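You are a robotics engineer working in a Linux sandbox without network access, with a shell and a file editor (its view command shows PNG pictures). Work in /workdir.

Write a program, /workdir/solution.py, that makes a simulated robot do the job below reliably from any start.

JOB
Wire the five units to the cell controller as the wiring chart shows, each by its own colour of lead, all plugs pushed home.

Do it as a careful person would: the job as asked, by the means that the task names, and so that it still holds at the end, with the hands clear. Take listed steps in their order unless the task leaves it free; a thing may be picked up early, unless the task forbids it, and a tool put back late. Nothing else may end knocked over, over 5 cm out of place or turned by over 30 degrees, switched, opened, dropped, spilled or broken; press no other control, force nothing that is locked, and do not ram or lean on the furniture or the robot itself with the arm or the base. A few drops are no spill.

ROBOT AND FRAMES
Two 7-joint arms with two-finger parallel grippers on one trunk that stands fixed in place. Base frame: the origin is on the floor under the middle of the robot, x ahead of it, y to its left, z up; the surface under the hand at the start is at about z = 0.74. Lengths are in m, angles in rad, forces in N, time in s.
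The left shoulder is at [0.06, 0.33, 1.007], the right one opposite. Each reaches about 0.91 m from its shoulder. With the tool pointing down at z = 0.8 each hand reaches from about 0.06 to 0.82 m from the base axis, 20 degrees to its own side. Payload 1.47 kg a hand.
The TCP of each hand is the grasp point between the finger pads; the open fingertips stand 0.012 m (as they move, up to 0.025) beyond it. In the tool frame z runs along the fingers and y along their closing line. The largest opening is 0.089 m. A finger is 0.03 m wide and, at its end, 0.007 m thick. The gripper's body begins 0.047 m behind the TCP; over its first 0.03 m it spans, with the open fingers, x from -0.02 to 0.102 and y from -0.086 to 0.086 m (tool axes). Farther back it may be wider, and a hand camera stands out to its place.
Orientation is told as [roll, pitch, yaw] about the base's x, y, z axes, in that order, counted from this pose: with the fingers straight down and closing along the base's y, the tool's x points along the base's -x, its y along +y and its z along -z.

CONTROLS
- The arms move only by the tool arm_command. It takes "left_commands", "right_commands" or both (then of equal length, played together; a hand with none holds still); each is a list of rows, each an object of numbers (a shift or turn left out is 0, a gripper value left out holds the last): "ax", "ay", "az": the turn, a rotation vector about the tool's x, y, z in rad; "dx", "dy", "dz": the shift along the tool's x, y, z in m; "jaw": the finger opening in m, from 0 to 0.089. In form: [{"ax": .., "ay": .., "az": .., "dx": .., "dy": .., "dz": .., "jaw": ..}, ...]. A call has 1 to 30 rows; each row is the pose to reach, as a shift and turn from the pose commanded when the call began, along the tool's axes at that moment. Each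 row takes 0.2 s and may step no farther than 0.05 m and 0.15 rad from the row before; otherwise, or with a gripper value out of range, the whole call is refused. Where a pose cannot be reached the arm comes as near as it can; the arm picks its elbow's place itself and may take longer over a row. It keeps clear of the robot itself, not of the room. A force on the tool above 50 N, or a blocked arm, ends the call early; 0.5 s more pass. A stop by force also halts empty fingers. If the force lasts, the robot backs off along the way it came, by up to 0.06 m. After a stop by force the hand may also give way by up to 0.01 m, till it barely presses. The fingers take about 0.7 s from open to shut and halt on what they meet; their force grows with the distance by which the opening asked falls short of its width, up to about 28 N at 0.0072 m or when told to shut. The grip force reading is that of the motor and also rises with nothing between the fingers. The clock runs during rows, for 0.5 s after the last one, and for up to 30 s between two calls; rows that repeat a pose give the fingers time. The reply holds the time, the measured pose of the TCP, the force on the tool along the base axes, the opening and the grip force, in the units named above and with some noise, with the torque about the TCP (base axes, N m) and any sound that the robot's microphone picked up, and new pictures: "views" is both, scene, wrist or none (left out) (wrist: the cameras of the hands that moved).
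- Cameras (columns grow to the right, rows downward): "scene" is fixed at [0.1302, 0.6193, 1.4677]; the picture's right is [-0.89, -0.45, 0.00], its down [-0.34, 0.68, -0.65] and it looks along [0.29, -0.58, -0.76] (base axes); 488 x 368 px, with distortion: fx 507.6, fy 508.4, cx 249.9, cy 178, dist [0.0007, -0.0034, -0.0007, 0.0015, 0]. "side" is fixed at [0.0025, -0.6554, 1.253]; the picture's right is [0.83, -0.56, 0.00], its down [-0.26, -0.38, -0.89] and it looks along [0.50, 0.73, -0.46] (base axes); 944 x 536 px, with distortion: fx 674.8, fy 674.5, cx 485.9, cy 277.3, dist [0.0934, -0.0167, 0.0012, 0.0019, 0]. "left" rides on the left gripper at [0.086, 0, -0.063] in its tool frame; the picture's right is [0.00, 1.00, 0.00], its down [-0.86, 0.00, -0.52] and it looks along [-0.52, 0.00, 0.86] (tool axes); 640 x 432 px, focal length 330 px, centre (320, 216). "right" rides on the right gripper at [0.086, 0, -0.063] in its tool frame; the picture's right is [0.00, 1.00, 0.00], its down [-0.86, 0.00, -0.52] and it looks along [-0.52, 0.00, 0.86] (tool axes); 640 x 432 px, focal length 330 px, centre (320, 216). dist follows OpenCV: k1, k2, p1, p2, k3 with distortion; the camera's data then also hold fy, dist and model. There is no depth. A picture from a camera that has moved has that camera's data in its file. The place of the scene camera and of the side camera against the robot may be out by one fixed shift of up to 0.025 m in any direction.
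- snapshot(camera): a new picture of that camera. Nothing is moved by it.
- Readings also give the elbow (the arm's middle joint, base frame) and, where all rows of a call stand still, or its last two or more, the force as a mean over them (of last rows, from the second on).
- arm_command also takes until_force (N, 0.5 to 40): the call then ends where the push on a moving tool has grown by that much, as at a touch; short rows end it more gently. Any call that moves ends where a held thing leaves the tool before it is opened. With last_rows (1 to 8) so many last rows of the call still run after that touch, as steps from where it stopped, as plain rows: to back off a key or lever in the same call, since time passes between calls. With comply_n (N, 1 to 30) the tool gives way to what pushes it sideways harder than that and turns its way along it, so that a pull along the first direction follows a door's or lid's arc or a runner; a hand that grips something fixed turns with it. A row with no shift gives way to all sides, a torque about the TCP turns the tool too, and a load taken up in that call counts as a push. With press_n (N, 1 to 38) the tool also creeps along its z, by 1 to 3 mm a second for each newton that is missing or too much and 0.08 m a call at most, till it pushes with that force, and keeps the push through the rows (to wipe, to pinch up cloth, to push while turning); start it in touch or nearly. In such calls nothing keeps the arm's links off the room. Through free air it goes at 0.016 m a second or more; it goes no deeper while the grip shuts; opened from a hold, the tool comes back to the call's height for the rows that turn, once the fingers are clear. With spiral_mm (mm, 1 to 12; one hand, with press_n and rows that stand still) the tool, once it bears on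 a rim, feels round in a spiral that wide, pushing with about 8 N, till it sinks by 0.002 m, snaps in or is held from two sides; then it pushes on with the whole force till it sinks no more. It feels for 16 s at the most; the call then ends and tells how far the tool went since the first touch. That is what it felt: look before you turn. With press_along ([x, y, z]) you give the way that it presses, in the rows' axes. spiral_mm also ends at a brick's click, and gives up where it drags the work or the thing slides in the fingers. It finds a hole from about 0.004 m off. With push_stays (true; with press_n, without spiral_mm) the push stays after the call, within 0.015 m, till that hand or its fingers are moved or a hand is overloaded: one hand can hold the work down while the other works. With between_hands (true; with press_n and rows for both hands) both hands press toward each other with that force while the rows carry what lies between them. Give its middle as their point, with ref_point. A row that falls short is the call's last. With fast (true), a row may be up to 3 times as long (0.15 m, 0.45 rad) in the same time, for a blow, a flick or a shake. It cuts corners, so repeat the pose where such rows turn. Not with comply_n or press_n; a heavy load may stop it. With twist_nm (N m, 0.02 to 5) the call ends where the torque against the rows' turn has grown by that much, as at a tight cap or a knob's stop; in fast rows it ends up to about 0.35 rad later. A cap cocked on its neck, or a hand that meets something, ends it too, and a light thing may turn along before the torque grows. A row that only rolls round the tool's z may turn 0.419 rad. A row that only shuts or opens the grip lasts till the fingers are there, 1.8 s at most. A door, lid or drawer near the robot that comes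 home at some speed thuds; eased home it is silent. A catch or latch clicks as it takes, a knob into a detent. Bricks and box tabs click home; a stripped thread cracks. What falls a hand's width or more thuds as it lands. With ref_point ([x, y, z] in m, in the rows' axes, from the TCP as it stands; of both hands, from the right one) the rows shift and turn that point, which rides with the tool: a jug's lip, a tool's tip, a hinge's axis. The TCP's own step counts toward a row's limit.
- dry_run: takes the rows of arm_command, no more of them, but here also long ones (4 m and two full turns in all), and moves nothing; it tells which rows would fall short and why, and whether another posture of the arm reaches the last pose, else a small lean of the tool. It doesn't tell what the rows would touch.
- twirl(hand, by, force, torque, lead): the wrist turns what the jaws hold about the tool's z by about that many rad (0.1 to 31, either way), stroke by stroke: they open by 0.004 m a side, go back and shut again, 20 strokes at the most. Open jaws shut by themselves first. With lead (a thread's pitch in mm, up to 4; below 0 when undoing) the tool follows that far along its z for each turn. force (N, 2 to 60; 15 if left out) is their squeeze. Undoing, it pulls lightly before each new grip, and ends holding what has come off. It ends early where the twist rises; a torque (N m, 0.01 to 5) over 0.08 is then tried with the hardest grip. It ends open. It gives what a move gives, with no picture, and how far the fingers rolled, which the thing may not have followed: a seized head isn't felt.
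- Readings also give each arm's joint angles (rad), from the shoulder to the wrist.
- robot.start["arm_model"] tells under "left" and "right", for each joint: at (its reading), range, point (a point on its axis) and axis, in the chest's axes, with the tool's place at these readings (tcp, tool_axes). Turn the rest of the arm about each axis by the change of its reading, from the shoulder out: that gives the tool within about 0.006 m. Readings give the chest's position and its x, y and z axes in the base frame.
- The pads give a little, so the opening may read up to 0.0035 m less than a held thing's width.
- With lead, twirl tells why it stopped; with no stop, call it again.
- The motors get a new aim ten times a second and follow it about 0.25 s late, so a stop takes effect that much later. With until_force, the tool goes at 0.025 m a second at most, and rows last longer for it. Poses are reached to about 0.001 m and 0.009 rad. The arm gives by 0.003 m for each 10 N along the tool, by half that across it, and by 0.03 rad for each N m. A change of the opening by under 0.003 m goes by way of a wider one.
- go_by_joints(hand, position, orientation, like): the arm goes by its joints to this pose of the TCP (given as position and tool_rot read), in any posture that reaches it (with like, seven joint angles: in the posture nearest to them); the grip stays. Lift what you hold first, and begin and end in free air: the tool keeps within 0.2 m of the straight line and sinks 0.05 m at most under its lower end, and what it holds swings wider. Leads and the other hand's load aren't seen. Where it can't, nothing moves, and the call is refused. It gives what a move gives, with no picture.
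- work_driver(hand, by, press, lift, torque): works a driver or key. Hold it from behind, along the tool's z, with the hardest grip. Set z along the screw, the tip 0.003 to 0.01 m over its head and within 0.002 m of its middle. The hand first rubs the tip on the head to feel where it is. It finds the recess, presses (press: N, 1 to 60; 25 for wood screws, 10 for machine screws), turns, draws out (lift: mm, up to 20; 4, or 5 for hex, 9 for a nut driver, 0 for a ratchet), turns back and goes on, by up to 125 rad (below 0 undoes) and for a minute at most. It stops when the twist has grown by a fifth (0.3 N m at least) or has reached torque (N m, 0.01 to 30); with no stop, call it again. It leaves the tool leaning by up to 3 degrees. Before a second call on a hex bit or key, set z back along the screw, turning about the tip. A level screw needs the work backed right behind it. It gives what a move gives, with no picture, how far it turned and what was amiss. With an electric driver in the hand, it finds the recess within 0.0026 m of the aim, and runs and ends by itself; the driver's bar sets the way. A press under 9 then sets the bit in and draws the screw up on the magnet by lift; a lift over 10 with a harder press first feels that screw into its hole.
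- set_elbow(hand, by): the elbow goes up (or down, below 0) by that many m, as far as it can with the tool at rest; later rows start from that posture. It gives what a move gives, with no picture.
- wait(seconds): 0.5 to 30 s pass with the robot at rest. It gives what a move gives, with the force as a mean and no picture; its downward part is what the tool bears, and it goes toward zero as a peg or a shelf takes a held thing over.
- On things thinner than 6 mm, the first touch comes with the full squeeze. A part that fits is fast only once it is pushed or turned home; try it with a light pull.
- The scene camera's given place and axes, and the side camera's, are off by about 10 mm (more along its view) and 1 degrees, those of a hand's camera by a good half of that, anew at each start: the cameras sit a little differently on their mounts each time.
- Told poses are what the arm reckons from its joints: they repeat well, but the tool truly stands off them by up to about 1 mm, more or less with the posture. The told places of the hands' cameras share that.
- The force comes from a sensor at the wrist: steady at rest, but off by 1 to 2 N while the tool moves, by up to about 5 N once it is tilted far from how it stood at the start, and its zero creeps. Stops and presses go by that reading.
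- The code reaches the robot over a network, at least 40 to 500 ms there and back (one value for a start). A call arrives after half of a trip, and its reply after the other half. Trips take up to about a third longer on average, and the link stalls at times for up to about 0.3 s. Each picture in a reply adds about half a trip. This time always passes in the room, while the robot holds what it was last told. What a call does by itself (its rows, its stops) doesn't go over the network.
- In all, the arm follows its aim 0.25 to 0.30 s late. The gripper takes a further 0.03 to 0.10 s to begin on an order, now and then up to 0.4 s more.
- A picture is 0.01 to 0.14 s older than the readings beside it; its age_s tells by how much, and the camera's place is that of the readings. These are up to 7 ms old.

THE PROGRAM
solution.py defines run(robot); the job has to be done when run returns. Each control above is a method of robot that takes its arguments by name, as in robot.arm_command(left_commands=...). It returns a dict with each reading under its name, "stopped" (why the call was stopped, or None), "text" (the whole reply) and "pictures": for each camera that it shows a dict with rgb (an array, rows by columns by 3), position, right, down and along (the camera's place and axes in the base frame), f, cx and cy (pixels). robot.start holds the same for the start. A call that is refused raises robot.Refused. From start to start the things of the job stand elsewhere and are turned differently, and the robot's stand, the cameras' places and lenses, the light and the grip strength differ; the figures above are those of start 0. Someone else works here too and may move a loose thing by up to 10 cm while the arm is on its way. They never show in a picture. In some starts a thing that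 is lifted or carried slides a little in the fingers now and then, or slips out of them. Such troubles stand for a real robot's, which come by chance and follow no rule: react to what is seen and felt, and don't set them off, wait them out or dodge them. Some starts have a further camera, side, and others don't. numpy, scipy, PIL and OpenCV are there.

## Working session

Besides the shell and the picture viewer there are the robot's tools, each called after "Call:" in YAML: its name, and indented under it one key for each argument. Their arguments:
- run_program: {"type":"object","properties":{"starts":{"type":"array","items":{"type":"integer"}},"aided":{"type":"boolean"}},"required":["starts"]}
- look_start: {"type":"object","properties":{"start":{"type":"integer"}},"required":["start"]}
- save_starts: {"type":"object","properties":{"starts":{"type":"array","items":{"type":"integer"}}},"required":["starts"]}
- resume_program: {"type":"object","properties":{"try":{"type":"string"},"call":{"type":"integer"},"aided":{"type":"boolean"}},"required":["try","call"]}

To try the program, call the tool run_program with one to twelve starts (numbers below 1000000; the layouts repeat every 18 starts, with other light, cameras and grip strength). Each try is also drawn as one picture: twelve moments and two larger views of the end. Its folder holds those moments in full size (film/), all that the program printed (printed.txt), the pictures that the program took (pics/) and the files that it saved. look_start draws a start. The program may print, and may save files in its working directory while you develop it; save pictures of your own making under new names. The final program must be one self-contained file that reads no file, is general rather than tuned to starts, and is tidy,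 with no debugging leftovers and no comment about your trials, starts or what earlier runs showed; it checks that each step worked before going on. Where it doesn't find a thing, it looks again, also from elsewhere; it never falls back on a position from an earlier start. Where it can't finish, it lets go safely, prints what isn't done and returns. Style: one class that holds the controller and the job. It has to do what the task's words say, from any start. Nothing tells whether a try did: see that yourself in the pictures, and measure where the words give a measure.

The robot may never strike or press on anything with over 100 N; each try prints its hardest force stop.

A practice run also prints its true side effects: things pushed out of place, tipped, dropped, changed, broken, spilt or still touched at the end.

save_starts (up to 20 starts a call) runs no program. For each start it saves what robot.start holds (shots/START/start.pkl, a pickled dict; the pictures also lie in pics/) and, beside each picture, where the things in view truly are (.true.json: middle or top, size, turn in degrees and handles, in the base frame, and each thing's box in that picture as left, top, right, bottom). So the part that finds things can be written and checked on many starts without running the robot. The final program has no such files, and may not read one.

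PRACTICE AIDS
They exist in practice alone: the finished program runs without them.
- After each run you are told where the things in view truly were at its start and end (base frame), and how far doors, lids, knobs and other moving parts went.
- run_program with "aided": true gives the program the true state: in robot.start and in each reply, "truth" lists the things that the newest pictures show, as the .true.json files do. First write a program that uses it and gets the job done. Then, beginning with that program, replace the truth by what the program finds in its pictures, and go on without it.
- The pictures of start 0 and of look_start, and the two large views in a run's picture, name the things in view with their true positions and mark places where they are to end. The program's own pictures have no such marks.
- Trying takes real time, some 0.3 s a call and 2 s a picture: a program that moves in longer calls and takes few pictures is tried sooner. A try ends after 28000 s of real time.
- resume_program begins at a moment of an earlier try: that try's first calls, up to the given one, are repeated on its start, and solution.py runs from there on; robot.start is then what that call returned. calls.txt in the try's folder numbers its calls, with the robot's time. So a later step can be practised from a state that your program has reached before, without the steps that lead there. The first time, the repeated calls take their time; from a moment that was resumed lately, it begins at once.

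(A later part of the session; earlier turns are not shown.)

```bash
cd /workdir; cat src/5_table.py src/6_hands.py
```

```text
    # -------------------------------------------------- the leads on the table

    def painted(self, view):
        """Mark in a view how much of each colour its pixels hold, and where that can be told."""
        image = cv2.GaussianBlur(view.rgb.astype(np.float32), (0, 0), 0.7)
        pixels = np.dstack(np.meshgrid(np.arange(image.shape[1]), np.arange(image.shape[0])))
        ground, front = cast(view, pixels, 2, TABLE), cast(view, pixels, 0, self.face)
        ahead = ground[..., 0] - self.face
        strip = (ahead < -0.005) & (ahead > -0.25) & (np.abs(ground[..., 1] - self.middle) < 0.58)
        grey = (ahead > -0.002) & (np.abs(front[..., 1] - self.middle) < 0.36) | ~self.on_table(ground, 0.002)
        lit = strip & (view.grey > 0.5 * np.percentile(view.grey, 80))
        tone, brightness = chroma(image, np.median(image[lit] if lit.any() else image.reshape(-1, 3), 0))
        plain = (lit & (np.linalg.norm(tone, axis=2) < 0.07)).astype(np.float32)[..., None]
        weighted = cv2.blur(cv2.blur(np.dstack([tone * plain, plain]), (61, 61)), (61, 61))
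        tone -= weighted[..., :2] / (weighted[..., 2:] + 0.02)
        depth = np.linalg.norm(tone, axis=2)
        fingers = grown(~grown((brightness > 0.42) | (depth > 0.3), 2), 4)
        view.cover, view.fingers = {}, fingers
        for colour, full in TONES.items():
            share = tone @ np.array(full, np.float32) / np.dot(full, full)
            pure = share * np.linalg.norm(full) > (0.75 if colour == "white" else 0.9) * depth
            view.cover[colour] = np.clip((share - 0.15) / 0.7, 0, 1) * pure * ~fingers
        view.cover["blue"] *= depth > 0.22
        view.cover["white"] *= ~grey & ~grown(depth > 0.28, 2)
        view.bare = (depth < 0.06) & ~fingers
        view.known = {}
        for colour in TONES:
            others = np.any([view.cover[name] > 0.5 for name in TONES if name != colour], 0)
            hidden = fingers | (grown(others, 1) & (view.cover[colour] < 0.5))
            view.known[colour] = ~(hidden | grey if colour == "white" else hidden)
        return view

    def on_table(self, points, margin):
        """Whether points lie over the table, that far from its edges."""
        x, y = points[..., 0], points[..., 1]
        return (x > self.edge + margin) & (y > self.ends[0] + margin) & (y < self.ends[1] - margin)

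    def find_edges(self, views):
        """How far the bare table reaches toward the robot and to both sides."""
        points = self.grid(0)
        bare = np.zeros(points.shape[:2], bool)
        for view in views:
            pixels = project(view, points)
            bare |= in_frame(view, pixels) & (sample(view.bare.astype(np.uint8), pixels) > 0)
        self.edge = points[bare.mean(1) > 0.3, 0, 0].min()
        across = points[0, bare.mean(0) > 0.25, 1]
        self.ends = across.min(), across.max()

    def grid(self, height):
        """The points of the map of the table, at a height over it."""
        x, y = np.mgrid[-0.32:0:CELL, -0.68:0.68:CELL]
        return np.dstack([self.face + x, self.middle + y, np.full_like(x, TABLE + height)])

    def slice_at(self, views, height):
        """For each colour, how much the views show of it on the map at that height, and where they agree on it."""
        points = self.grid(height)
        covers = {colour: [] for colour in TONES}
        for view in views:
            pixels = project(view, points)
            framed = in_frame(view, pixels)
            for colour in TONES:
                cover = sample(np.where(view.known[colour], view.cover[colour], np.nan).astype(np.float32), pixels)
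                covers[colour].append(np.where(framed, cover, np.nan))
        votes = {colour: (np.array(stack) > 0.4).sum(0) for colour, stack in covers.items()}
        result = {}
        for colour, stack in covers.items():
            count = np.isfinite(stack).sum(0)
            result[colour] = Record(mean=(np.nansum(stack, 0) / np.maximum(count, 1)).astype(np.float32),
                                    agreed=(votes[colour] == count) & (count > (height > LEVELS[0])),
                                    uppermost=2 * votes[colour] > sum(votes.values()))
        return result

    def find_plugs(self, views, slices, colour, flat):
        """The plugs of a colour that lie loose on the table or on other leads."""
        hints = []
        for height in LEVELS[1:-1:2]:
            scores = np.array([cv2.filter2D(slices[height][colour].mean, -1, kernel, borderType=cv2.BORDER_CONSTANT)
                               for _, kernel in plug_filters()])
            best = scores.max(0)
            for i, j in np.argwhere((best == ndimage.maximum_filter(best, 13)) & (best > 0.62)):
                hints.append((best[i, j] - 4 * height, self.grid(height)[i, j],
                              plug_filters()[scores[:, i, j].argmax()][0]))
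        plugs, tried = [], []
        for _, at, heading in sorted(hints, key=lambda hint: -hint[0]):
            if len(tried) > 6 or any(np.linalg.norm((at - known)[:2]) < 0.02 for known in tried):
                continue
            tried.append(at)
            fits = [fit_plug(views, colour, flat, np.r_[at, 0, 0, way], [0.01, 0.01, 0.004, 0, 0.06, 0.3])
                    for way in (heading, heading - np.pi)]
            plug = max(filter(None, fits), key=lambda fit: fit.match + 0.4 * tail_shown(views, fit), default=None)
            if plug and plug.match > 0.65:
                place = (plug.at if plug.views > 1 else at)[:2]
                level = fit_plug(views, colour, flat, np.r_[place, TABLE + PLUG_HALF[2], 0, 0, plug.heading],
                                 [0.005, 0.005, 0, 0, 0, 0.2])
                if level and level.match > plug.match - (0.08 if colour == "white" or plug.views < 2 else 0.04):
                    plugs.append(level)
                elif plug.at[2] > TABLE + 0.003:
                    plugs.append(plug)
        return sorted(plugs, key=lambda plug: 4 * plug.at[2] - plug.match)

    def look(self):
        """Find out how all leads lie. While a plug is missing, look from further places."""
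        views = []
        for offset in (0.0, 0.09, -0.09):
            new = self.views_from(LOOKOUTS, (self.face, self.middle + offset))
            if np.isinf(self.edge):
                self.find_edges([self.painted(view) for view in new])
            views += [self.painted(view) for view in new]
            slices = {height: self.slice_at(views, height) for height in LEVELS}
            if all([self.find_lead(views, slices, lead) for lead in self.leads]):
                break
        self.drop_pins()
        self.find_crossings(views)
        return views

    def find_lead(self, views, slices, lead):
        """Find a lead's cable and plugs, in their sockets or loose. True if both plugs are found."""
        for socket in lead.sockets.values():
            if socket.filled:
                self.check_seat(views, lead, socket)
        places = [seat(socket) for socket in lead.sockets.values() if socket.filled]
        lead.anchored, lead.loose = bool(places), []
        levels = [slices[height][lead.colour] for height in LEVELS]
        shown = np.any([level.agreed & level.uppermost if lead.anchored else level.agreed for level in levels], 0)
        pieces, count = ndimage.label(grown(shown, 2))
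        sizes = np.bincount(pieces[shown], minlength=count + 1)
        lead.trace = self.grid(0.005)[shown & (sizes[pieces] >= 25)]
        for plug in self.find_plugs(views, slices, lead.colour, lead.flat) if len(places) < 2 else []:
            doubt = 0.015 + 2 * (plug.at[2] - TABLE - PLUG_HALF[2])
            if len(places) < 2 and all(np.linalg.norm(plug.at - place) > doubt for place in places):
                places.append(plug.at)
                lead.loose.append(plug)
        lead.loose.sort(key=lambda plug: -plug.at[1])
        return len(places) == 2

    @staticmethod
    def check_seat(views, lead, socket):
        """See whether a plug is still in its socket. It is proud if it did not snap in or is seen to stand out."""
        socket.plug = plug = fit_plug(views, lead.colour, lead.flat, np.r_[seat(socket), 0, 0, 0],
                                      [0.004, 0.001, 0.001, 0, 0.05, 0.05])
        socket.filled = plug.match > 0.5 if plug else all(match_socket(view, socket.at).score < 0.8 for view in views)
        play = 0.001 if lead.flat else 0.0023
        socket.proud = bool(plug and socket.filled and (not socket.snapped or seat(socket)[0] - plug.at[0] > play))

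    def drop_pins(self):
        """Take the other leads' metal pins, which look white, out of the white lead's trace."""
        pins = [plug.at + 0.021 * turn(*plug.pose[3:])[:, 0]
                for lead in self.leads if lead.colour != "white" for plug in lead.loose]
        for lead in self.leads:
            if lead.colour == "white":
                lead.trace = lead.trace[clearance(np.reshape(pins, (-1, 3)), lead.trace) > 0.013]

    def find_crossings(self, views):
        """Note which loose lead lies across which: the lower one shows a break where they meet."""
        self.crossings = set()
        for pair in itertools.combinations([lead for lead in self.leads if not lead.anchored], 2):
            meeting = pair[0].trace[clearance(pair[1].trace, pair[0].trace) < 0.005]
            breaks = []
            for view in views if len(meeting) else []:
                pixels = project(view, meeting)
                if in_frame(view, pixels).all():
                    window = np.zeros(view.grey.shape, bool)
                    window[tuple(pixels.astype(int).T[::-1])] = True
                    window = grown(window, 12)
                    if not view.fingers[window].any():
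                        breaks.append([0.5 if lead.colour == "white" else
                                       count_pieces(window & (view.cover[lead.colour] > 0.3)) > count_pieces(window)
                                       for lead in pair])
            first, second = np.mean(breaks or [[0, 0]], 0)
            if abs(first - second) > 0.2:
                upper, lower = pair if first < second else pair[::-1]
                self.crossings.add((upper.colour, lower.colour))

    def obstacles(self, lead):
        """Points of the other leads: cables that hang from sockets, loose plugs, and cables that lie flat."""
        others = [each for each in self.leads if each is not lead]
        groups = {"hanging": [each.trace for each in others if each.anchored],
                  "plugs": [solid for each in others for plug in each.loose
                            for solid in placed_solids(plug.flat, plug.pose)[:3]],
                  "lying": [each.trace for each in others if not each.anchored]}
        return Record(**{name: np.vstack([np.empty((0, 3))] + group) for name, group in groups.items()})

    # ---------------------------------------------------------------- grasping

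    def box_gap(self, pose, jaw):
        """How far the gripper keeps from the boxes, from what stands on them and from the plugs in them."""
        points = pose[:3] + gripper_skin(jaw) @ tool_axes(pose).T
        gaps = []
        for socket in self.sockets:
            x, y, z = (points - socket.at * [1, 1, 0] - TABLE * UP).T
            blocks = (CONTROLLER if socket.is_port else UNIT) + SEATED_PLUG * int(socket.filled)
            gaps += [np.max([front - x, np.abs(y) - half, z - top], 0).min() for front, half, top in blocks]
        return min(gaps)

    @staticmethod
    def wrist_gap(hand, tips, angles):
        """How far the wrist keeps from the ends of its reach and of its twist, with the fingertips at these places."""
        arm = tips + WRIST * turn(*angles)[:, 2] - SHOULDER * [1, HANDS[hand], 1]
        distance = np.linalg.norm(arm, axis=-1)
        twist = HANDS[hand] * (angles[2] - np.arctan2(arm[..., 1], arm[..., 0]))
        return np.min([distance - REACH[0], REACH[1] - distance,
                       0.06 * (twist - TWIST[0]), 0.06 * (TWIST[1] - twist)], 0)

    def rated(self, hand, lead, room, grasps):
        """Those grasps that can be made, each with the trouble that it may give added to its cost.

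        They should keep that much room from the boxes, and more where one has failed before.
        """
        obstacles = self.obstacles(lead)
        possible = []
        for grasp in grasps:
            grasp.pose[:3] -= tool_axes(grasp.pose) @ grasp.offset
            gap, reach = self.box_gap(grasp.pose, grasp.jaw), self.wrist_gap(hand, grasp.pose[:3], grasp.pose[3:])
            misses = sum(jaw == grasp.jaw and np.linalg.norm(grasp.plug.at - place) < 0.015
                         for place, jaw in self.misses)
            grasp.cost += 60 * lack(gap, room + 0.002 * misses) + 8 * lack(reach, 0.01) + 0.35 * misses
            grasp.cost += 0.6 * under_fingers(grasp, obstacles.hanging) + 0.45 * under_fingers(grasp, obstacles.plugs)
            grasp.cost += abs(grasp.pose[3]) * under_fingers(grasp, obstacles.lying)
            grasp.cost += 0.15 * max(0, abs(HANDS[hand] * grasp.pose[5] - 1.3) - 1.5)
            if gap > -0.004 and reach > 0:
                possible.append(grasp)
        return sorted(possible, key=lambda grasp: grasp.cost)

    def side_grasps(self, hand, lead, plug):
        """The ways to take a plug by its sides, as it is held to be put in; the best comes first."""
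        grasps = []
        for roll in np.radians([0, 5, -5, 9, -9, 13, -13, 16, -16, 19, -19, 22, -22]):
            floor = max(0.0052, 0.018 * abs(np.sin(roll))) + 0.015 * abs(np.sin(plug.pitch))
            depth = min(0.004, (plug.at[2] - TABLE - floor) / np.cos(roll))
            grasps.append(Record(plug=plug, pose=np.r_[plug.at, roll, plug.pitch, outward(hand, plug.heading)],
                                 offset=np.array([-0.004, 0, -depth]), jaw=CROSSWISE, width=0.0152, lean=0.0,
                                 cost=abs(roll) * (1 + plug.flat) + max(0, abs(plug.pitch) - 0.15)))
        return self.rated(hand, lead, 0.003, grasps)

    def end_grasps(self, hand, lead, plug):
        """The ways to pinch a plug's body lengthwise, above its pin and sleeve; that fits close to the boxes."""
        yaw = HANDS[hand] * ((HANDS[hand] * plug.heading + np.pi / 2 + 0.6) % np.pi - 0.6)
        roll = -plug.pitch * np.sin(plug.heading - yaw)
        ways = [(0.35, 0)] + [(-0.35, aside) for aside in (0, 0.003, 0.006, 0.009, 0.012)]
        return self.rated(hand, lead, 0.0045, [
            Record(plug=plug, pose=np.r_[plug.at, roll, lean, yaw], jaw=LENGTHWISE, width=0.03, lean=lean,
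                   offset=np.array([-aside, 0, 0.0064 if plug.flat else 0.0046]),
                   cost=0.1 + 0.4 * plug.flat + 5 * aside + 0.05 * lean)
            for lean, aside in ways])

    def park(self, hand):
        """Take an empty hand out of the other's way."""
        self.move({hand: np.r_[self.face - 0.1, self.middle + 0.5 * HANDS[hand], 0.95, 0, 0, 0.8 * HANDS[hand]]})

    def pick_up(self, grasps, goals):
        """Look at plugs from close by and grip them, coming from over the poses that they are to be brought to.

        True if all are held; else the hands are empty and raised.
        """
        if len(grasps) == 1:
            self.park(other(*grasps))
        for hand in sorted(goals, key=lambda hand: HANDS[hand] * (self.middle - goals[hand][1])):
            x, y, *_, yaw = goals[hand]
            self.swing(hand, np.array([min(x, self.face - 0.11), y, SWING_Z, 0, 0, yaw]))
        hovers = {hand: backed(grasp.pose, 0.085) for hand, grasp in grasps.items()}
        above = {hand: np.r_[hover[:2], CLEAR_Z, hover[3:]] for hand, hover in hovers.items()}
        if self.move(above, jaw=max(grasp.jaw for grasp in grasps.values())) and self.move(hovers, rest=1):
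            failed = [hand for hand, grasp in grasps.items() if not self.second_look(hand, grasp)]
        else:
            failed = list(grasps)
        for hand in sorted(grasps, key=lambda hand: -grasps[hand].cost):
            if not failed and not self.take(hand, grasps[hand]):
                failed.append(hand)
        for hand in failed:
            print(f"The {hand} hand could not take a {grasps[hand].plug.colour} plug.")
            self.misses.append((grasps[hand].plug.at, grasps[hand].jaw))
        for hand, grasp in grasps.items() if failed else ():
            self.let_go(hand, grasp.jaw)
        return not failed

    def second_look(self, hand, grasp):
        """Set a grasp right by a picture from above it. False if the plug is no longer there."""
        old = grasp.plug
        plug = fit_plug([self.painted(self.view(hand))], old.colour, old.flat, old.pose, [0.005, 0.005, 0, 0, 0, 0.2])
        if not (plug and plug.match > 0.65 and np.linalg.norm(plug.at - old.at) < 0.008):
            return False
        pose = np.r_[plug.at, grasp.pose[3:5], grasp.pose[5] + plug.heading - old.heading]
        grasp.pose = shifted(pose, *(-tool_axes(pose) @ grasp.offset))
        return True

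    def take(self, hand, grasp):
        """Go down round a plug and grip it. True if it is held."""
        over = shifted(backed(grasp.pose, 0.004), z=0.01)
        if self.move({hand: shifted(over, z=0.024)}) and self.settle(hand, over, touch=6):
            self.feel({hand: shifted(grasp.pose, z=-0.002 * abs(np.sin(grasp.pose[3])))}, 3.5, step=0.004)
            short = self.pose(hand)[2] - grasp.pose[2]
            if short < 0.003 and abs(self.grip(hand, SHUT) - grasp.width) < 0.0027:
                grasp.offset = grasp.offset + [0, 0, short - 0.0005]
                self.held[hand] = grasp
                return True
        return False

    def let_go(self, hand, jaw=CROSSWISE):
        """Open a hand a little and raise it clear of the leads and boxes."""
        self.held.pop(hand, None)
        self.grip(hand, jaw)
        if self.aim[hand][2] < CARRY_Z:
            self.move({hand: backed(self.aim[hand], CARRY_Z - self.aim[hand][2])})
        if self.aim[hand][2] < CLEAR_Z:
            self.move({hand: shifted(self.aim[hand], -0.01, 0, CLEAR_Z - self.aim[hand][2])})

    def bringing(self, hand, point, angles=(0, 0, 0)):
        """The pose in which a hand has the middle of its plug at a point."""
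        pose = np.r_[point, angles]
        return shifted(pose, *(-tool_axes(pose) @ self.held[hand].offset))

    def set_down(self, hand):
        """Lower the held plug onto the table and let go of it."""
        grasp = self.held[hand]
        if self.holds(hand):
            pose = self.aim[hand]
            drop = (pose[:3] + tool_axes(pose) @ grasp.offset)[2] - TABLE - PLUG_HALF[2]
            self.feel({hand: shifted(pose, z=-max(0, drop - 0.012))}, 4)
            self.feel({hand: shifted(pose, z=0.0005 - drop)}, 2.5, step=0.004)
        self.let_go(hand, grasp.jaw)

    # ------------------------------------------------ where to lay a plug down

    def tangle(self, hand, lead, spots, hanging):
        """How much hanging cables would hinder a hand that takes its plug from these spots to its socket."""
        hanging = hanging[::3]
        x, y = (hanging[:, :2] - spots[:, None]).transpose(2, 0, 1)
        passed = (np.abs(x) < 0.015) & (y * HANDS[hand] < 0)
        detour = (passed * HANDS[hand] * (hanging[:, 1] - lead.sockets[hand].at[1])).max(1, initial=0)
        return 14 * lack(clearance(hanging, spots), 0.035) + 12 * lack(0.06, detour)

    def awkwardness(self, hand, lead, spots):
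        """How hard it would be for a hand to take its plug from these spots of the table and put it in."""
        obstacles = self.obstacles(lead)
        x, y = spots.T
        from_boxes = np.hypot(self.face - x, lack(0.33, np.abs(y - self.middle)))
        from_edges = np.min([x - self.edge, y - self.ends[0], self.ends[1] - y], 0)
        from_cables = clearance(obstacles.lying, spots)
        reach = self.wrist_gap(hand, np.c_[spots, np.full(len(spots), TABLE)], (0, 0, HANDS[hand] * np.pi / 2))
        return (self.tangle(hand, lead, spots, obstacles.hanging) + 25 * lack(clearance(obstacles.plugs, spots), 0.03)
                + 10 * lack(from_cables, 0.011) + 2 * lack(from_cables, 0.022) + 12 * lack(from_boxes, 0.062)
                + 25 * lack(from_edges, 0.03) + 12 * lack(reach, 0.02))

    def rate_spots(self, lead, role, here, far):
        """Spots for the plug that a role's hand is to put in, the headings there and what each would cost.

        The plug is carried straight from here, and draws a loose far end along.
        """
        spots = np.mgrid[-0.25:-0.064:0.005, -0.62:0.62:0.01].reshape(2, -1).T + [self.face, self.middle]
        path = np.linspace(here, spots, 9)[1:]
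        ends = np.tile(far, (len(spots), 1))
        if lead.sockets[other(role)].filled:
            span = np.linalg.norm(spots - far, axis=1)
            cost = 10 * lack(span, 0.2) + 30 * lack(0.3, span)
        else:
            for place in path:
                span = np.linalg.norm(place - ends, axis=1) + 1e-9
                ends = ends + (place - ends) * (lack(LEAD_SPAN, span) / span)[:, None]
            along = (here - far) / np.linalg.norm(here - far)
            cost = 5 * lack(span, LEAD_SPAN - 0.015) + np.abs((ends - far) @ [[0.4 * along[0], -12 * along[1]],
                                                                             [0.4 * along[1], 12 * along[0]]]).sum(1)
            cost += np.mean([self.awkwardness(other(role), lead, ends + jitter)
                             for jitter in ([0.005, 0.01], [-0.005, -0.01])], 0)
        headings = np.arctan2(*(spots - ends).T[::-1])
        cost += 2 * self.awkwardness(role, lead, spots) + np.linalg.norm((spots - here) * [1.5, 0.4], axis=1)
        cost += 20 * lack(clearance(self.obstacles(lead).hanging, path).min(0), 0.025)
        cost += 0.5 * lack(0.4, np.abs(outward(role, headings) - HANDS[role] * np.pi / 2))
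        cost += np.linalg.norm(spots - here, axis=1) < 0.015
        places = np.c_[spots, np.full(len(spots), TABLE + PLUG_HALF[2])]
        return Record(role=role, at=places, headings=headings, cost=cost)

    def best_spot(self, hand, grasp, spots):
        """The best of the spots for a plug that is held in this way."""
        turns = (spots.headings - grasp.plug.heading + np.pi) % (2 * np.pi) - np.pi
        yaws = HANDS[hand] * np.clip(HANDS[hand] * (grasp.pose[5] + turns), -0.5, 5.0)
        path = np.linspace(grasp.plug.at, spots.at, 9)[1:]
        reach = self.wrist_gap(hand, path, (0, grasp.lean, grasp.pose[5]))
        cost = spots.cost + 30 * lack(reach[-1], 0.015) + 60 * lack(reach.min(0), 0)
        best = cost.argmin()
        return Record(role=spots.role, at=spots.at[best], angles=(0, grasp.lean, yaws[best]), cost=cost[best])

    # --------------------------------------------------------------- inserting

    def press(self, hand, spiral):
        """Push the held plug toward the boxes, feeling for the hole in a spiral. True if it snaps in."""
        along = tool_axes(self.aim[hand])[0].tolist()
        rows = {hand + "_commands": self.rows(hand, [self.aim[hand]] * 8)}
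        self.state = self.robot.arm_command(**rows, press_n=17, press_along=along, spiral_mm=spiral)
        self.aim[hand] = self.pose(hand)
        return "snap" in str(self.state.get("heard"))

    def is_fast(self, hand):
        """Whether the held plug stays in its socket under a light pull."""
        before = self.pose(hand)[0]
        self.move({hand: shifted(self.aim[hand], -0.007)}, touch=3.5, step=0.002)
        return bool(self.state["stopped"]) and self.holds(hand) and before - self.pose(hand)[0] < 0.003

    def push_in(self, hand, socket, spiral):
        """Push the held plug home from right before its socket and let go. If it does not hold, draw it back."""
        home = self.bringing(hand, seat(socket))
        self.move({hand: home}, touch=5, step=0.008)
        socket.snapped = self.press(hand, spiral)
        deep = self.pose(hand)[0] > home[0] - 0.003
        socket.filled = (socket.snapped or deep) and self.is_fast(hand)
        if socket.filled:
            self.let_go(hand)
        else:
            self.move({hand: np.r_[home[0] - 0.024, self.aim[hand][1:]]}, step=0.01)
        return socket.filled

    def insert(self, hand, socket):
        """Bring the held plug to its socket and put it in. True if it is home; else it is raised again."""
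        ready = shifted(self.bringing(hand, seat(socket)), -0.024)
        for spiral in (5, 8):
            if not (self.feel({hand: ready}, 6) and self.settle(hand, ready) and self.holds(hand)):
                break
            if self.push_in(hand, socket, spiral):
                return True
        self.feel({hand: np.r_[self.face - 0.07, self.aim[hand][1], CARRY_Z, 0, 0, 0]}, 6)
        return False
```

```bash
cd /workdir; cat src/exp3.py src/devbase.py build.sh sm.sh; wc -l runs/023_start7014/calls.txt; head -20 runs/023_start7014/calls.txt; ls runs/023_start7014/pics | wc -l
```

```text
class Dev(DevBase):
    def fmt(s,c,at,h,t): return '%s(%.0f,%.0f,%.0f h%.0f p%.0f)'%(c[0],(s.face-at[0])*1000,(at[1]-s.middle)*1000,(at[2]-TABLE)*1000,(np.degrees(h)+180)%360-180,t)
    def tshow(s,views,c=None):
        L=[]
        for v in views:
            for t in v.truth or []:
                if 'plug' in t['name'] and c in(None,t['name'].split()[0]) and all(q['name']!=t['name'] or np.linalg.norm(np.subtract(q['centre'],t['centre']))>0.008 for q in L): L.append(t)
        if L: log('  TRUTH',' '.join(s.fmt(t['name'],t['centre'],np.radians(t['yaw']+90),t['tilt']-90) for t in sorted(L,key=lambda t:(t['name'],-t['centre'][1]))))
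    def survey(s):
        s.tag='survey'; r=super().survey(); log('  SOCKETS',len(s.sockets),s.face,s.middle,len(r)); return r
    def read_chart(s,v):
        s.tag='chart'; super().read_chart(v); log('  CHART',[(l.colour,[[k is q for q in s.sockets].index(True) for k in l.sockets.values()]) for l in s.leads])
    def look(s,*a):
        s.tag='look'; V=super().look(*a); s.tshow(V)
        log('  FOUND',' '.join(s.fmt(p.colour,p.at,p.heading,np.degrees(p.pitch))+'%.2f'%p.match for l in sorted(s.leads,key=lambda l:l.colour) for p in sorted(l.loose,key=lambda p:-p.at[1])),'filled',''.join(str(int(k.filled)) for k in s.sockets),'over',[a[0]+b[0] for a,b in sorted(s.crossings)],'views',len(V))
        log('  SEATS',' '.join('-' if not k.filled else 'None' if not k.plug else '%.1f'%((seat(k)[0]-k.plug.at[0])*1000) for k in s.sockets))
        return V
    def next_step(s):
        st=super().next_step()
        if st and st.func.__name__=='push_again': log('== t%.0f'%s.robot.t,'push',st.args[0].colour,st.args[1])
        elif st:
            a=st.args
            log('== t%.0f'%s.robot.t,st.func.__name__,a[0].colour,' '.join('%s %s roll %.0f lean %.2f cost %.2f %s'%(h,'end' if g.jaw>0.03 else 'side',np.degrees(g.pose[3]),g.lean,g.cost,s.fmt(g.plug.colour,g.plug.at,g.plug.heading,0)) for h,g in a[1].items()),'to %s %.2f'%(s.fmt('>',a[2].at,a[2].angles[2],0),a[2].cost) if len(a)>2 else '')
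        else: log('== t%.0f end'%s.robot.t)
        return st
    def second_look(s,h,g):
        s.tag='above'; p=g.pose.copy(); r=super().second_look(h,g)
        log('  SECOND',h,r and ((g.pose-p)[:3]*1000).round(1).tolist() or None); return r
    def take(s,h,g):
        r=super().take(h,g); log('  TAKE',h,r,s.state[h+'_gripper_width'],g.offset); return r
    def put_back(s,*a):
        log('  PUTBACK'); return super().put_back(*a)
    def feel(s,g,f,**o):
        r=super().feel(g,f,**o)
        if not r and s.held and not o: log('  BLOCKED',list(g),f,[s.holds(h) for h in g])
        return r
    def push_in(s,h,k,sp):
        if False:
            s.tag='pre'; v=s.view(h); s.tshow([v],s.held[h].plug.colour); log('  socket',((k.at-[s.face,s.middle,TABLE])*1000).round(1))
        r=super().push_in(h,k,sp); log('  INSERT',h,r); return r
def run(robot):
    d = Dev(robot)
    try: d.run()
    except Exception:
        import traceback; log(traceback.format_exc()); print('CRASH')
    finally: d.save()


# ======================= DEV =======================
import pickle, time as _time
_LOG = open('log.txt', 'w')
def log(*a):
    print(*[np.round(x, 4).tolist() if isinstance(x, np.ndarray) else (round(x, 4) if isinstance(x, float) else x) for x in a], file=_LOG, flush=True)
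class Spy:
    def __init__(s, robot):
        s._r = robot; s.start = robot.start; s.Refused = robot.Refused; s.truth = {}; s.n = 0; s.t = 0; s.last_truth=None
    def __getattr__(s, name):
        f = getattr(s._r, name)
        def call(**kw):
            s.n += 1
            try: r = f(**kw)
            except s.Refused as e:
                log('   #%d' % s.n, name, 'REFUSED', str(e)[:200]); raise
            if r.get('truth'): s.last_truth = r['truth']
            if name == 'snapshot': return r
            if name == 'dry_run':
                log('   #%d dry' % s.n, r['text'][:230].replace('\n', ' ')); return r
            s.t = r['t']
            hs = [h for h in HANDS if h + '_commands' in kw or kw.get('hand') == h] or list(HANDS)
            o = {k: v for k, v in kw.items() if not k.endswith('_commands') and k not in ('like', 'position', 'orientation')}
            ex = {k: v for k, v in r.items() if not k.startswith(('left', 'right', 'chest', 'stops so')) and k not in ('t', 'text', 'stopped', 'truth', 'pictures')}
            def tip(h):
                p = np.r_[r[h + '_position'], r[h + '_tool_rot']]; p[:3] += TIP * tool_axes(p)[:, 2]
                return '%s(%.4f %.4f %.4f|%.2f %.2f %.2f)F%s w%.4f J%s' % (h[0], *p, r[h + '_force'], r[h + '_gripper_width'], ','.join('%.1f' % a for a in r[h + '_joint angles']))
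            log('   #%d t%.1f' % (s.n, r['t']), ' '.join(tip(h) for h in hs), o or '', (r['stopped'] or '')[:100], ex or '')
            return r
        return call
class DevBase(Wiring):
    def __init__(s, robot):
        s.shots = []; s.tag = ''
        super().__init__(Spy(robot))
    def view(s, hand):
        v = super().view(hand)
        v.truth = s.robot.last_truth; v.n = s.robot.n
        ok, png = cv2.imencode('.png', v.rgb)
        s.shots.append(dict(tag=s.tag, n=v.n, hand=hand, png=png, f=v.f, centre=v.centre, told_at=v.told_at, told_axes=v.told_axes, pose=v.pose, truth=v.truth, jaw=s.state[hand + '_gripper_width']))
        return v
    def save(s):
        pickle.dump(dict(shots=s.shots, mount=s.mount, sockets=[(k.at, k.flat) for k in s.sockets]), open('shots.pkl', 'wb'))
#!/bin/bash
# usage: build.sh [experiment]   (no argument: the final program)
cd /workdir/src
if [ -z "$1" ]; then cat [0-8]_*.py 9_run.py > ../solution.py; else cat [0-8]_*.py devbase.py "$1" > ../solution.py; fi
cat [0-8]_*.py > ../dev/core.py
python3 -m py_compile ../solution.py && wc -l ../solution.py
#!/bin/bash
# one-line summaries of the steps of runs
for d in "$@"; do echo -n "$(basename $d): "; grep -v '^   #' $d/log.txt | awk '/^==/{printf "\n  |%s %s %s", $2,substr($3,1,1)=="w"?"WIRE":$3,$4; for(i=5;i<=NF;i++) if($i=="roll") printf " %s%s%s", substr($(i-2),1,1),substr($(i-1),1,1),$(i+1)} /TAKE.*False/{printf " TAKEFAIL-%s(%s)",$2,$4} /SECOND.*None/{printf " GONE-%s",$2} /INSERT/{printf " %s",($3=="True"?"ok":"INSFAIL-"$2)} /Traceback/{printf " CRASH"} /FAULT/{printf " <%s-%s>",$2,substr($3,1,1)} /PUTBACK/{printf " PUTBACK"} /BLOCKED/{printf " BLOCKED"}' | tr -d '\n'; echo; done
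877 runs/023_start7014/calls.txt
1 1.3 s go_by_joints
2 2.5 s go_by_joints
3 4.3 s arm_command
4 4.4 s snapshot
5 4.5 s snapshot
6 6.2 s arm_command
7 6.3 s snapshot
8 6.4 s snapshot
9 13.6 s arm_command
10 13.7 s snapshot
11 13.8 s snapshot
12 16.3 s arm_command
13 16.4 s snapshot
14 16.5 s snapshot
15 18.2 s arm_command
16 18.2 s snapshot
17 18.4 s snapshot
18 19.8 s arm_command
19 19.9 s snapshot
20 20.1 s snapshot
426
```

```bash
cd /workdir; cp solution.py tmp/final_v023.py; for d in runs/*; do n=${d##*start}; if [ $((n % 18)) -eq 12 ]; then echo $d $(tail -1 $d/calls.txt); [ -f $d/log.txt ] && ./sm.sh $d; cat $d/printed.txt | sort | uniq -c; fi; done 2>/dev/null | tail -60; ./build.sh exp3.py
```

```text
runs/011_start12 387 700.0 s arm_command
011_start12:   |t44 shift green gr0  |t110 shift green gr0  |t157 shift blue br0  |t213 WIRE blue bl0 0r0 ok ok  |t314 shift yellow yr0 TAKEFAIL-right(0.0216)  |t350 shift yellow yr0 TAKEFAIL-right(0.0224)  |t384 shift yellow yl0 TAKEFAIL-left(0.0216)  |t420 shift yellow yr0 TAKEFAIL-right(0.0216)  |t455 shift white wl-9 TAKEFAIL-left(0.0224)  |t491 shift white wl-9 TAKEFAIL-left(0.0224)  |t525 shift white wr0 TAKEFAIL-right(0.0224)  |t560 shift red rr0  |t620 shift red rr0  |t665 shift red rr0
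      1 filled 1010000000
runs/014_start12 432 861.9 s snapshot
014_start12:   |t52 shift green rs0  |t106 shift green rs0  |t155 WIRE green ls0 rs0 ok ok  |t257 shift white re-0  |t307 shift red ls0  |t355 WIRE red ls0 rs0 ok ok  |t441 shift white ls0  |t485 WIRE white ls0 rs0 ok ok  |t580 shift yellow ls0  |t633 WIRE yellow ls0 rs0 ok ok  |t727 shift blue rs0 BLOCKED  |t774 WIRE blue ls9 rs0 ok ok
      1 filled 1111111111
runs/019_start2028 608 1068.3 s snapshot
019_start2028:   |t41 shift green rs0  |t88 shift green le-0  |t125 WIRE green ls-5 rs0 ok ok  |t209 shift white re0  |t257 shift white le-0  |t298 WIRE white ls0 rs0 <early-r> ok PUTBACK  |t374 shift yellow ls0  |t422 WIRE yellow ls0 rs9 ok <slide-l> ok  |t512 shift red ls0  |t556 shift red le-0  |t596 shift red le0  |t638 WIRE white rs0 ok  |t691 WIRE red ls0 rs0 ok <late-r> PUTBACK  |t774 WIRE red rs0 ok  |t827 shift blue rs0  |t872 WIRE blue ls0 rs0 ok <miss-l> INSFAIL-left INSFAIL-left PUTBACK  |t1014 WIRE blue ls0 ok  |t1068 end 
      1 All leads are wired as the chart shows.
runs/020_start3018 510 831.1 s snapshot
      1 All leads are wired as the chart shows.
runs/021_start52032 515 996.5 s snapshot
      1 All leads are wired as the chart shows.
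runs/022_start52032 521 1013.1 s snapshot
022_start52032:   |t49 shift green rs0  |t104 shift green le-0  |t149 WIRE green ls-5 rs0 ok ok  |t245 shift white re0  |t296 shift white le-0  |t339 WIRE white ls0 rs0 ok ok  |t424 shift yellow ls0  |t477 WIRE yellow ls0 rs13 ok ok  |t578 shift red ls0  |t625 shift red le-0  |t667 shift red ls0  |t711 shift red rs0  |t758 WIRE red ls0 rs0 ok ok  |t863 shift blue rs0  |t914 WIRE blue ls0 rs0 ok ok  |t1012 end 
      1 All leads are wired as the chart shows.
runs/023_start7014 877 1429.5 s snapshot
     12 A red plug is laid down again.
      3 A white plug is pushed again.
      1 Not done: a white plug may not be home.
      1 The left hand could not take a red plug.
1316 ../solution.py
```

Call:
run_program:
  starts: [7014,7032,7050,7068]
  aided: true

```text
start 7014: the program ran to its end; ended at 767 s after 464 calls; force stops 0; side effects: none; picture: runs/024_start7014/film.png
truly, at the start (base frame, m): blue lead middle [0.212, 0.087, 0.743]; blue plug middle [0.214, 0.303, 0.747], turned -1.0 degrees; blue plug middle [0.21, -0.13, 0.747], turned 179.0 degrees; yellow lead middle [0.405, 0.081, 0.743]; yellow plug middle [0.371, 0.293, 0.747], turned 13.0 degrees; yellow plug middle [0.44, -0.131, 0.747], turned -169.0 degrees; green lead middle [0.358, -0.004, 0.747]; green plug middle [0.44, 0.194, 0.747], turned -23.0 degrees; green plug middle [0.312, -0.211, 0.747], turned 177.0 degrees; red lead middle [0.351, -0.102, 0.743]; red plug middle [0.365, 0.11, 0.747], turned -9.0 degrees; red plug middle [0.345, -0.316, 0.747], turned 176.0 degrees; white lead middle [0.391, -0.012, 0.744]; white plug middle [0.409, 0.2, 0.748], turned -17.0 degrees; white plug middle [0.395, -0.226, 0.747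], turned 177.0 degrees; wiring chart middle [0.694, 0.028, 0.873], turned -93.0 degrees
truly, at the end (base frame, m): blue lead middle [0.333, 0.183, 0.762]; blue plug middle [0.441, 0.27, 0.78], turned -90.0 degrees; blue plug middle [0.441, 0.092, 0.78], turned -90.0 degrees; yellow lead middle [0.334, 0.095, 0.761]; yellow plug middle [0.44, 0.185, 0.78], turned -90.0 degrees; yellow plug middle [0.439, 0.0, 0.781], turned -90.0 degrees; green lead middle [0.338, -0.063, 0.763]; green plug middle [0.439, 0.046, 0.781], turned -90.0 degrees; green plug middle [0.44, -0.175, 0.78], turned -90.0 degrees; red lead middle [0.332, -0.168, 0.76]; red plug middle [0.44, -0.092, 0.78], turned -90.0 degrees; red plug middle [0.44, -0.25, 0.78], turned -90.0 degrees; white lead middle [0.353, -0.187, 0.76]; white plug middle [0.44, -0.046, 0.781], turned -90.0 degrees; white plug middle [0.439, -0.325, 0.781], turned -90.0 degrees
All leads are wired as the chart shows.

start 7032: the program ran to its end; ended at 809 s after 446 calls; force stops 0; side effects: none; picture: runs/024_start7032/film.png
truly, at the start (base frame, m): blue lead middle [0.212, 0.087, 0.743]; blue plug middle [0.214, 0.303, 0.747], turned -1.0 degrees; blue plug middle [0.21, -0.13, 0.747], turned 179.0 degrees; yellow lead middle [0.405, 0.081, 0.743]; yellow plug middle [0.371, 0.293, 0.747], turned 13.0 degrees; yellow plug middle [0.44, -0.13, 0.747], turned -169.0 degrees; green lead middle [0.358, -0.003, 0.747]; green plug middle [0.44, 0.194, 0.747], turned -23.0 degrees; green plug middle [0.312, -0.211, 0.747], turned 177.0 degrees; red lead middle [0.351, -0.102, 0.743]; red plug middle [0.365, 0.11, 0.747], turned -9.0 degrees; red plug middle [0.345, -0.316, 0.747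], turned 176.0 degrees; white lead middle [0.391, -0.012, 0.744]; white plug middle [0.409, 0.2, 0.748], turned -17.0 degrees; white plug middle [0.396, -0.226, 0.747], turned 177.0 degrees; wiring chart middle [0.694, 0.028, 0.873], turned -93.0 degrees
truly, at the end (base frame, m): blue lead middle [0.333, 0.183, 0.763]; blue plug middle [0.441, 0.27, 0.781], turned -90.0 degrees; blue plug middle [0.441, 0.092, 0.781], turned -90.0 degrees; yellow lead middle [0.334, 0.095, 0.761]; yellow plug middle [0.439, 0.185, 0.781], turned -90.0 degrees; yellow plug middle [0.44, 0.0, 0.78], turned -90.0 degrees; green lead middle [0.339, -0.061, 0.762]; green plug middle [0.439, 0.046, 0.78], turned -90.0 degrees; green plug middle [0.439, -0.175, 0.781], turned -91.0 degrees; red lead middle [0.331, -0.17, 0.761]; red plug middle [0.439, -0.092, 0.781], turned -90.0 degrees; red plug middle [0.44, -0.25, 0.781], turned -90.0 degrees; white lead middle [0.355, -0.19, 0.759]; white plug middle [0.439, -0.046, 0.78], turned -89.0 degrees; white plug middle [0.439, -0.325, 0.779], turned -91.0 degrees
All leads are wired as the chart shows.

start 7050: the program ran to its end; ended at 745 s after 468 calls; force stops 0; side effects: none; picture: runs/024_start7050/film.png
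truly, at the start (base frame, m): blue lead middle [0.212, 0.087, 0.743]; blue plug middle [0.214, 0.303, 0.747], turned -1.0 degrees; blue plug middle [0.21, -0.13, 0.747], turned 179.0 degrees; yellow lead middle [0.405, 0.081, 0.743]; yellow plug middle [0.371, 0.293, 0.747], turned 13.0 degrees; yellow plug middle [0.44, -0.13, 0.747], turned -169.0 degrees; green lead middle [0.358, -0.003, 0.747]; green plug middle [0.44, 0.194, 0.747], turned -23.0 degrees; green plug middle [0.312, -0.211, 0.747], turned 177.0 degrees; red lead middle [0.351, -0.102, 0.743]; red plug middle [0.365, 0.11, 0.747], turned -9.0 degrees; red plug middle [0.345, -0.316, 0.747], turned 176.0 degrees; white lead middle [0.391, -0.012, 0.744]; white plug middle [0.409, 0.2, 0.748], turned -17.0 degrees; white plug middle [0.396, -0.226, 0.747], turned 177.0 degrees; wiring chart middle [0.694, 0.028, 0.873], turned -93.0 degrees
truly, at the end (base frame, m): blue lead middle [0.333, 0.183, 0.762]; blue plug middle [0.441, 0.27, 0.781], turned -90.0 degrees; blue plug middle [0.441, 0.092, 0.78], turned -90.0 degrees; yellow lead middle [0.334, 0.095, 0.762]; yellow plug middle [0.439, 0.185, 0.781], turned -90.0 degrees; yellow plug middle [0.44, 0.0, 0.78], turned -90.0 degrees; green lead middle [0.339, -0.062, 0.762]; green plug middle [0.439, 0.046, 0.781], turned -90.0 degrees; green plug middle [0.44, -0.175, 0.781], turned -90.0 degrees; red lead middle [0.332, -0.169, 0.76]; red plug middle [0.439, -0.092, 0.781], turned -90.0 degrees; red plug middle [0.44, -0.25, 0.78], turned -90.0 degrees; white lead middle [0.353, -0.187, 0.76]; white plug middle [0.44, -0.046, 0.781], turned -90.0 degrees; white plug middle [0.44, -0.325, 0.781], turned -90.0 degrees
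All leads are wired as the chart shows.

start 7068: the program ran to its end; ended at 690 s after 413 calls; force stops 0; side effects: none; picture: runs/024_start7068/film.png
truly, at the start (base frame, m): blue lead middle [0.212, 0.087, 0.743]; blue plug middle [0.214, 0.303, 0.747], turned -1.0 degrees; blue plug middle [0.21, -0.13, 0.747], turned 179.0 degrees; yellow lead middle [0.405, 0.081, 0.743]; yellow plug middle [0.371, 0.293, 0.747], turned 13.0 degrees; yellow plug middle [0.44, -0.13, 0.747], turned -169.0 degrees; green lead middle [0.358, -0.003, 0.747]; green plug middle [0.44, 0.194, 0.747], turned -23.0 degrees; green plug middle [0.312, -0.211, 0.747], turned 177.0 degrees; red lead middle [0.351, -0.102, 0.743]; red plug middle [0.365, 0.11, 0.747], turned -9.0 degrees; red plug middle [0.345, -0.316, 0.747], turned 176.0 degrees; white lead middle [0.391, -0.012, 0.744]; white plug middle [0.409, 0.2, 0.748], turned -17.0 degrees; white plug middle [0.396, -0.226, 0.747], turned 177.0 degrees; wiring chart middle [0.694, 0.028, 0.873], turned -93.0 degrees
truly, at the end (base frame, m): blue lead middle [0.333, 0.183, 0.762]; blue plug middle [0.441, 0.27, 0.78], turned -90.0 degrees; blue plug middle [0.441, 0.092, 0.78], turned -90.0 degrees; yellow lead middle [0.334, 0.096, 0.762]; yellow plug middle [0.439, 0.185, 0.781], turned -91.0 degrees; yellow plug middle [0.439, 0.0, 0.781], turned -90.0 degrees; green lead middle [0.338, -0.066, 0.762]; green plug middle [0.439, 0.046, 0.78], turned -88.0 degrees; green plug middle [0.439, -0.175, 0.78], turned -90.0 degrees; red lead middle [0.331, -0.174, 0.762]; red plug middle [0.439, -0.092, 0.781], turned -90.0 degrees; red plug middle [0.439, -0.25, 0.781], turned -90.0 degrees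; white lead middle [0.355, -0.19, 0.767]; white plug middle [0.44, -0.046, 0.78], turned -90.0 degrees; white plug middle [0.44, -0.325, 0.78], turned -88.0 degrees
All leads are wired as the chart shows.
```

```bash
cd /workdir; ./sm.sh runs/024*; ls runs/023_start7014/pics | grep png | tr '\n' ' ' | cut -c1-3800; echo; grep -n -v 'arm_command\|snapshot' runs/023_start7014/calls.txt | awk '{printf "%s:%s ", $1,$2}'
```

```text
024_start7014:   |t39 shift green rs0  |t81 shift green le-0  |t119 WIRE green ls-5 rs0 ok ok  |t199 shift yellow ls0  |t246 shift white re0  |t290 shift red rs0  |t332 WIRE red ls0 rs0 ok ok  |t407 shift white le-0  |t443 WIRE white ls0 rs0 ok ok  |t518 shift yellow ls0  |t560 WIRE yellow ls0 rs0 ok ok  |t647 shift blue rs0  |t686 WIRE blue ls5 rs0 ok ok  |t766 end 
024_start7032:   |t44 shift green rs0  |t94 shift green le-0  |t135 WIRE green ls-5 rs0 ok ok  |t224 shift white re0  |t270 shift white le-0  |t311 WIRE white ls0 rs0 ok ok  |t396 shift yellow ls0  |t445 WIRE yellow ls0 rs13 ok ok  |t540 shift red rs0  |t588 WIRE red ls0 rs0 ok ok  |t674 shift blue rs0  |t719 WIRE blue ls5 rs0 ok ok  |t808 end 
024_start7050:   |t38 shift green rs0  |t83 shift green le-0  |t120 WIRE green ls-5 rs0 ok ok  |t196 shift yellow ls0  |t239 shift white re0  |t282 shift red rs0  |t323 WIRE red ls0 rs0 ok ok  |t400 shift white le-0  |t434 WIRE white ls0 rs0 ok ok  |t505 shift yellow ls0  |t547 WIRE yellow ls0 rs0 ok ok  |t629 shift blue rs0  |t666 WIRE blue ls5 rs0 ok ok  |t744 end 
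024_start7068:   |t40 shift green rs0  |t84 shift green le-0  |t122 WIRE green ls-5 rs0 ok ok  |t201 shift white le-0  |t238 WIRE white ls0 rs9 ok ok  |t311 shift yellow ls0  |t359 WIRE yellow ls0 rs0 ok ok  |t441 shift red rs0  |t484 WIRE red ls0 rs0 ok ok  |t563 shift blue rs0  |t602 WIRE blue ls5 rs0 ok ok  |t690 end 
000_left.png 000_right.png 000_scene.png 000_side.png 004_left.png 005_right.png 008_left.png 009_right.png 012_left.png 013_right.png 015_left.png 016_right.png 018_left.png 019_right.png 022_left.png 023_right.png 026_left.png 027_right.png 029_left.png 030_right.png 032_left.png 033_right.png 040_right.png 059_left.png 060_right.png 062_left.png 063_right.png 065_left.png 066_right.png 072_left.png 090_left.png 091_right.png 093_left.png 094_right.png 096_left.png 097_right.png 103_left.png 104_right.png 142_left.png 143_right.png 145_left.png 146_right.png 148_left.png 149_right.png 155_right.png 172_left.png 173_right.png 175_left.png 176_right.png 178_left.png 179_right.png 185_left.png 201_left.png 202_right.png 204_left.png 205_right.png 207_left.png 208_right.png 214_left.png 215_right.png 250_left.png 251_right.png 253_left.png 254_right.png 256_left.png 257_right.png 263_left.png 278_left.png 279_right.png 281_left.png 282_right.png 284_left.png 285_right.png 291_left.png 292_right.png 326_left.png 327_right.png 330_left.png 331_right.png 333_left.png 334_right.png 339_left.png 355_left.png 356_right.png 358_left.png 359_right.png 361_left.png 362_right.png 368_right.png 384_left.png 385_right.png 387_left.png 388_right.png 390_left.png 391_right.png 396_right.png 411_left.png 412_right.png 414_left.png 415_right.png 417_left.png 418_right.png 423_right.png 439_left.png 440_right.png 442_left.png 443_right.png 445_left.png 446_right.png 451_right.png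 466_left.png 467_right.png 469_left.png 470_right.png 472_left.png 473_right.png 478_left.png 479_right.png 507_left.png 508_right.png 510_left.png 511_right.png 513_left.png 514_right.png 519_left.png 520_right.png 548_left.png 549_right.png 551_left.png 552_right.png 555_left.png 556_right.png 561_right.png 575_left.png 576_right.png 578_left.png 579_right.png 581_left.png 582_right.png 588_left.png 589_right.png 621_left.png 622_right.png 624_left.png 625_right.png 627_left.png 628_right.png 633_left.png 634_right.png 662_left.png 663_right.png 665_left.png 666_right.png 668_left.png 669_right.png 686_left.png 687_right.png 689_left.png 690_right.png 692_left.png 693_right.png 710_left.png 711_right.png 713_left.png 714_right.png 716_left.png 717_right.png 733_left.png 734_right.png 736_left.png 737_right.png 739_left.png 740_right.png 746_left.png 747_right.png 774_left.png 775_right.png 777_left.png 778_right.png 780_left.png 781_right.png 787_left.png 788_right.png 814_left.png 815_right.png 817_left.png 818_right.png 820_left.png 821_right.png 827_left.png 828_right.png 855_left.png 856_right.png 858_left.png 859_right.png 861_left.png 862_right.png 868_left.png 869_right.png 880_left.png 881_right.png 883_left.png 884_right.png 886_left.png 887_right.png 892_left.png 893_right.png 928_left.png 929_right.png 931_left.png 932_right.png 934_left.png 935_right.png 

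1:1:1.3 2:2:2.5 31:31:52.2 58:58:97.1 83:83:129.8 84:84:131.3 129:129:207.8 156:156:251.1 181:181:285.5 182:182:289.1 227:227:361.1 252:252:403.8 253:253:405.6 298:298:487.2 325:325:528.0 352:352:575.6 378:378:614.4 405:405:651.3 430:430:682.2 431:431:685.5 469:469:750.7 470:470:752.7 510:510:822.4 535:535:859.6 536:536:861.8 579:579:944.8 580:580:946.9 620:620:1011.4 643:643:1053.4 666:666:1091.0 688:688:1124.7 689:689:1127.0 728:728:1190.3 729:729:1192.4 767:767:1252.7 768:768:1254.6 807:807:1319.2 808:808:1321.3 831:831:1350.8 832:832:1353.0 
```

```bash
cd /workdir; python3 - <<'E'
import cv2,numpy as np
d='runs/023_start7014/pics/'
ns=[327,356,385,412,440,467,508,549,622,663,734,775,815,856,881,929]
ims=[]
for n in ns:
    im=cv2.imread(d+'%03d_right.png'%n); im=cv2.resize(im,(480,324),interpolation=cv2.INTER_AREA)
    cv2.putText(im,str(n),(5,20),0,0.7,(0,255,255),2); ims.append(im)
cv2.imwrite('tmp/m.png',np.vstack([np.hstack(ims[i:i+4]) for i in range(0,16,4)]))
E
```

```text
(no output)
```

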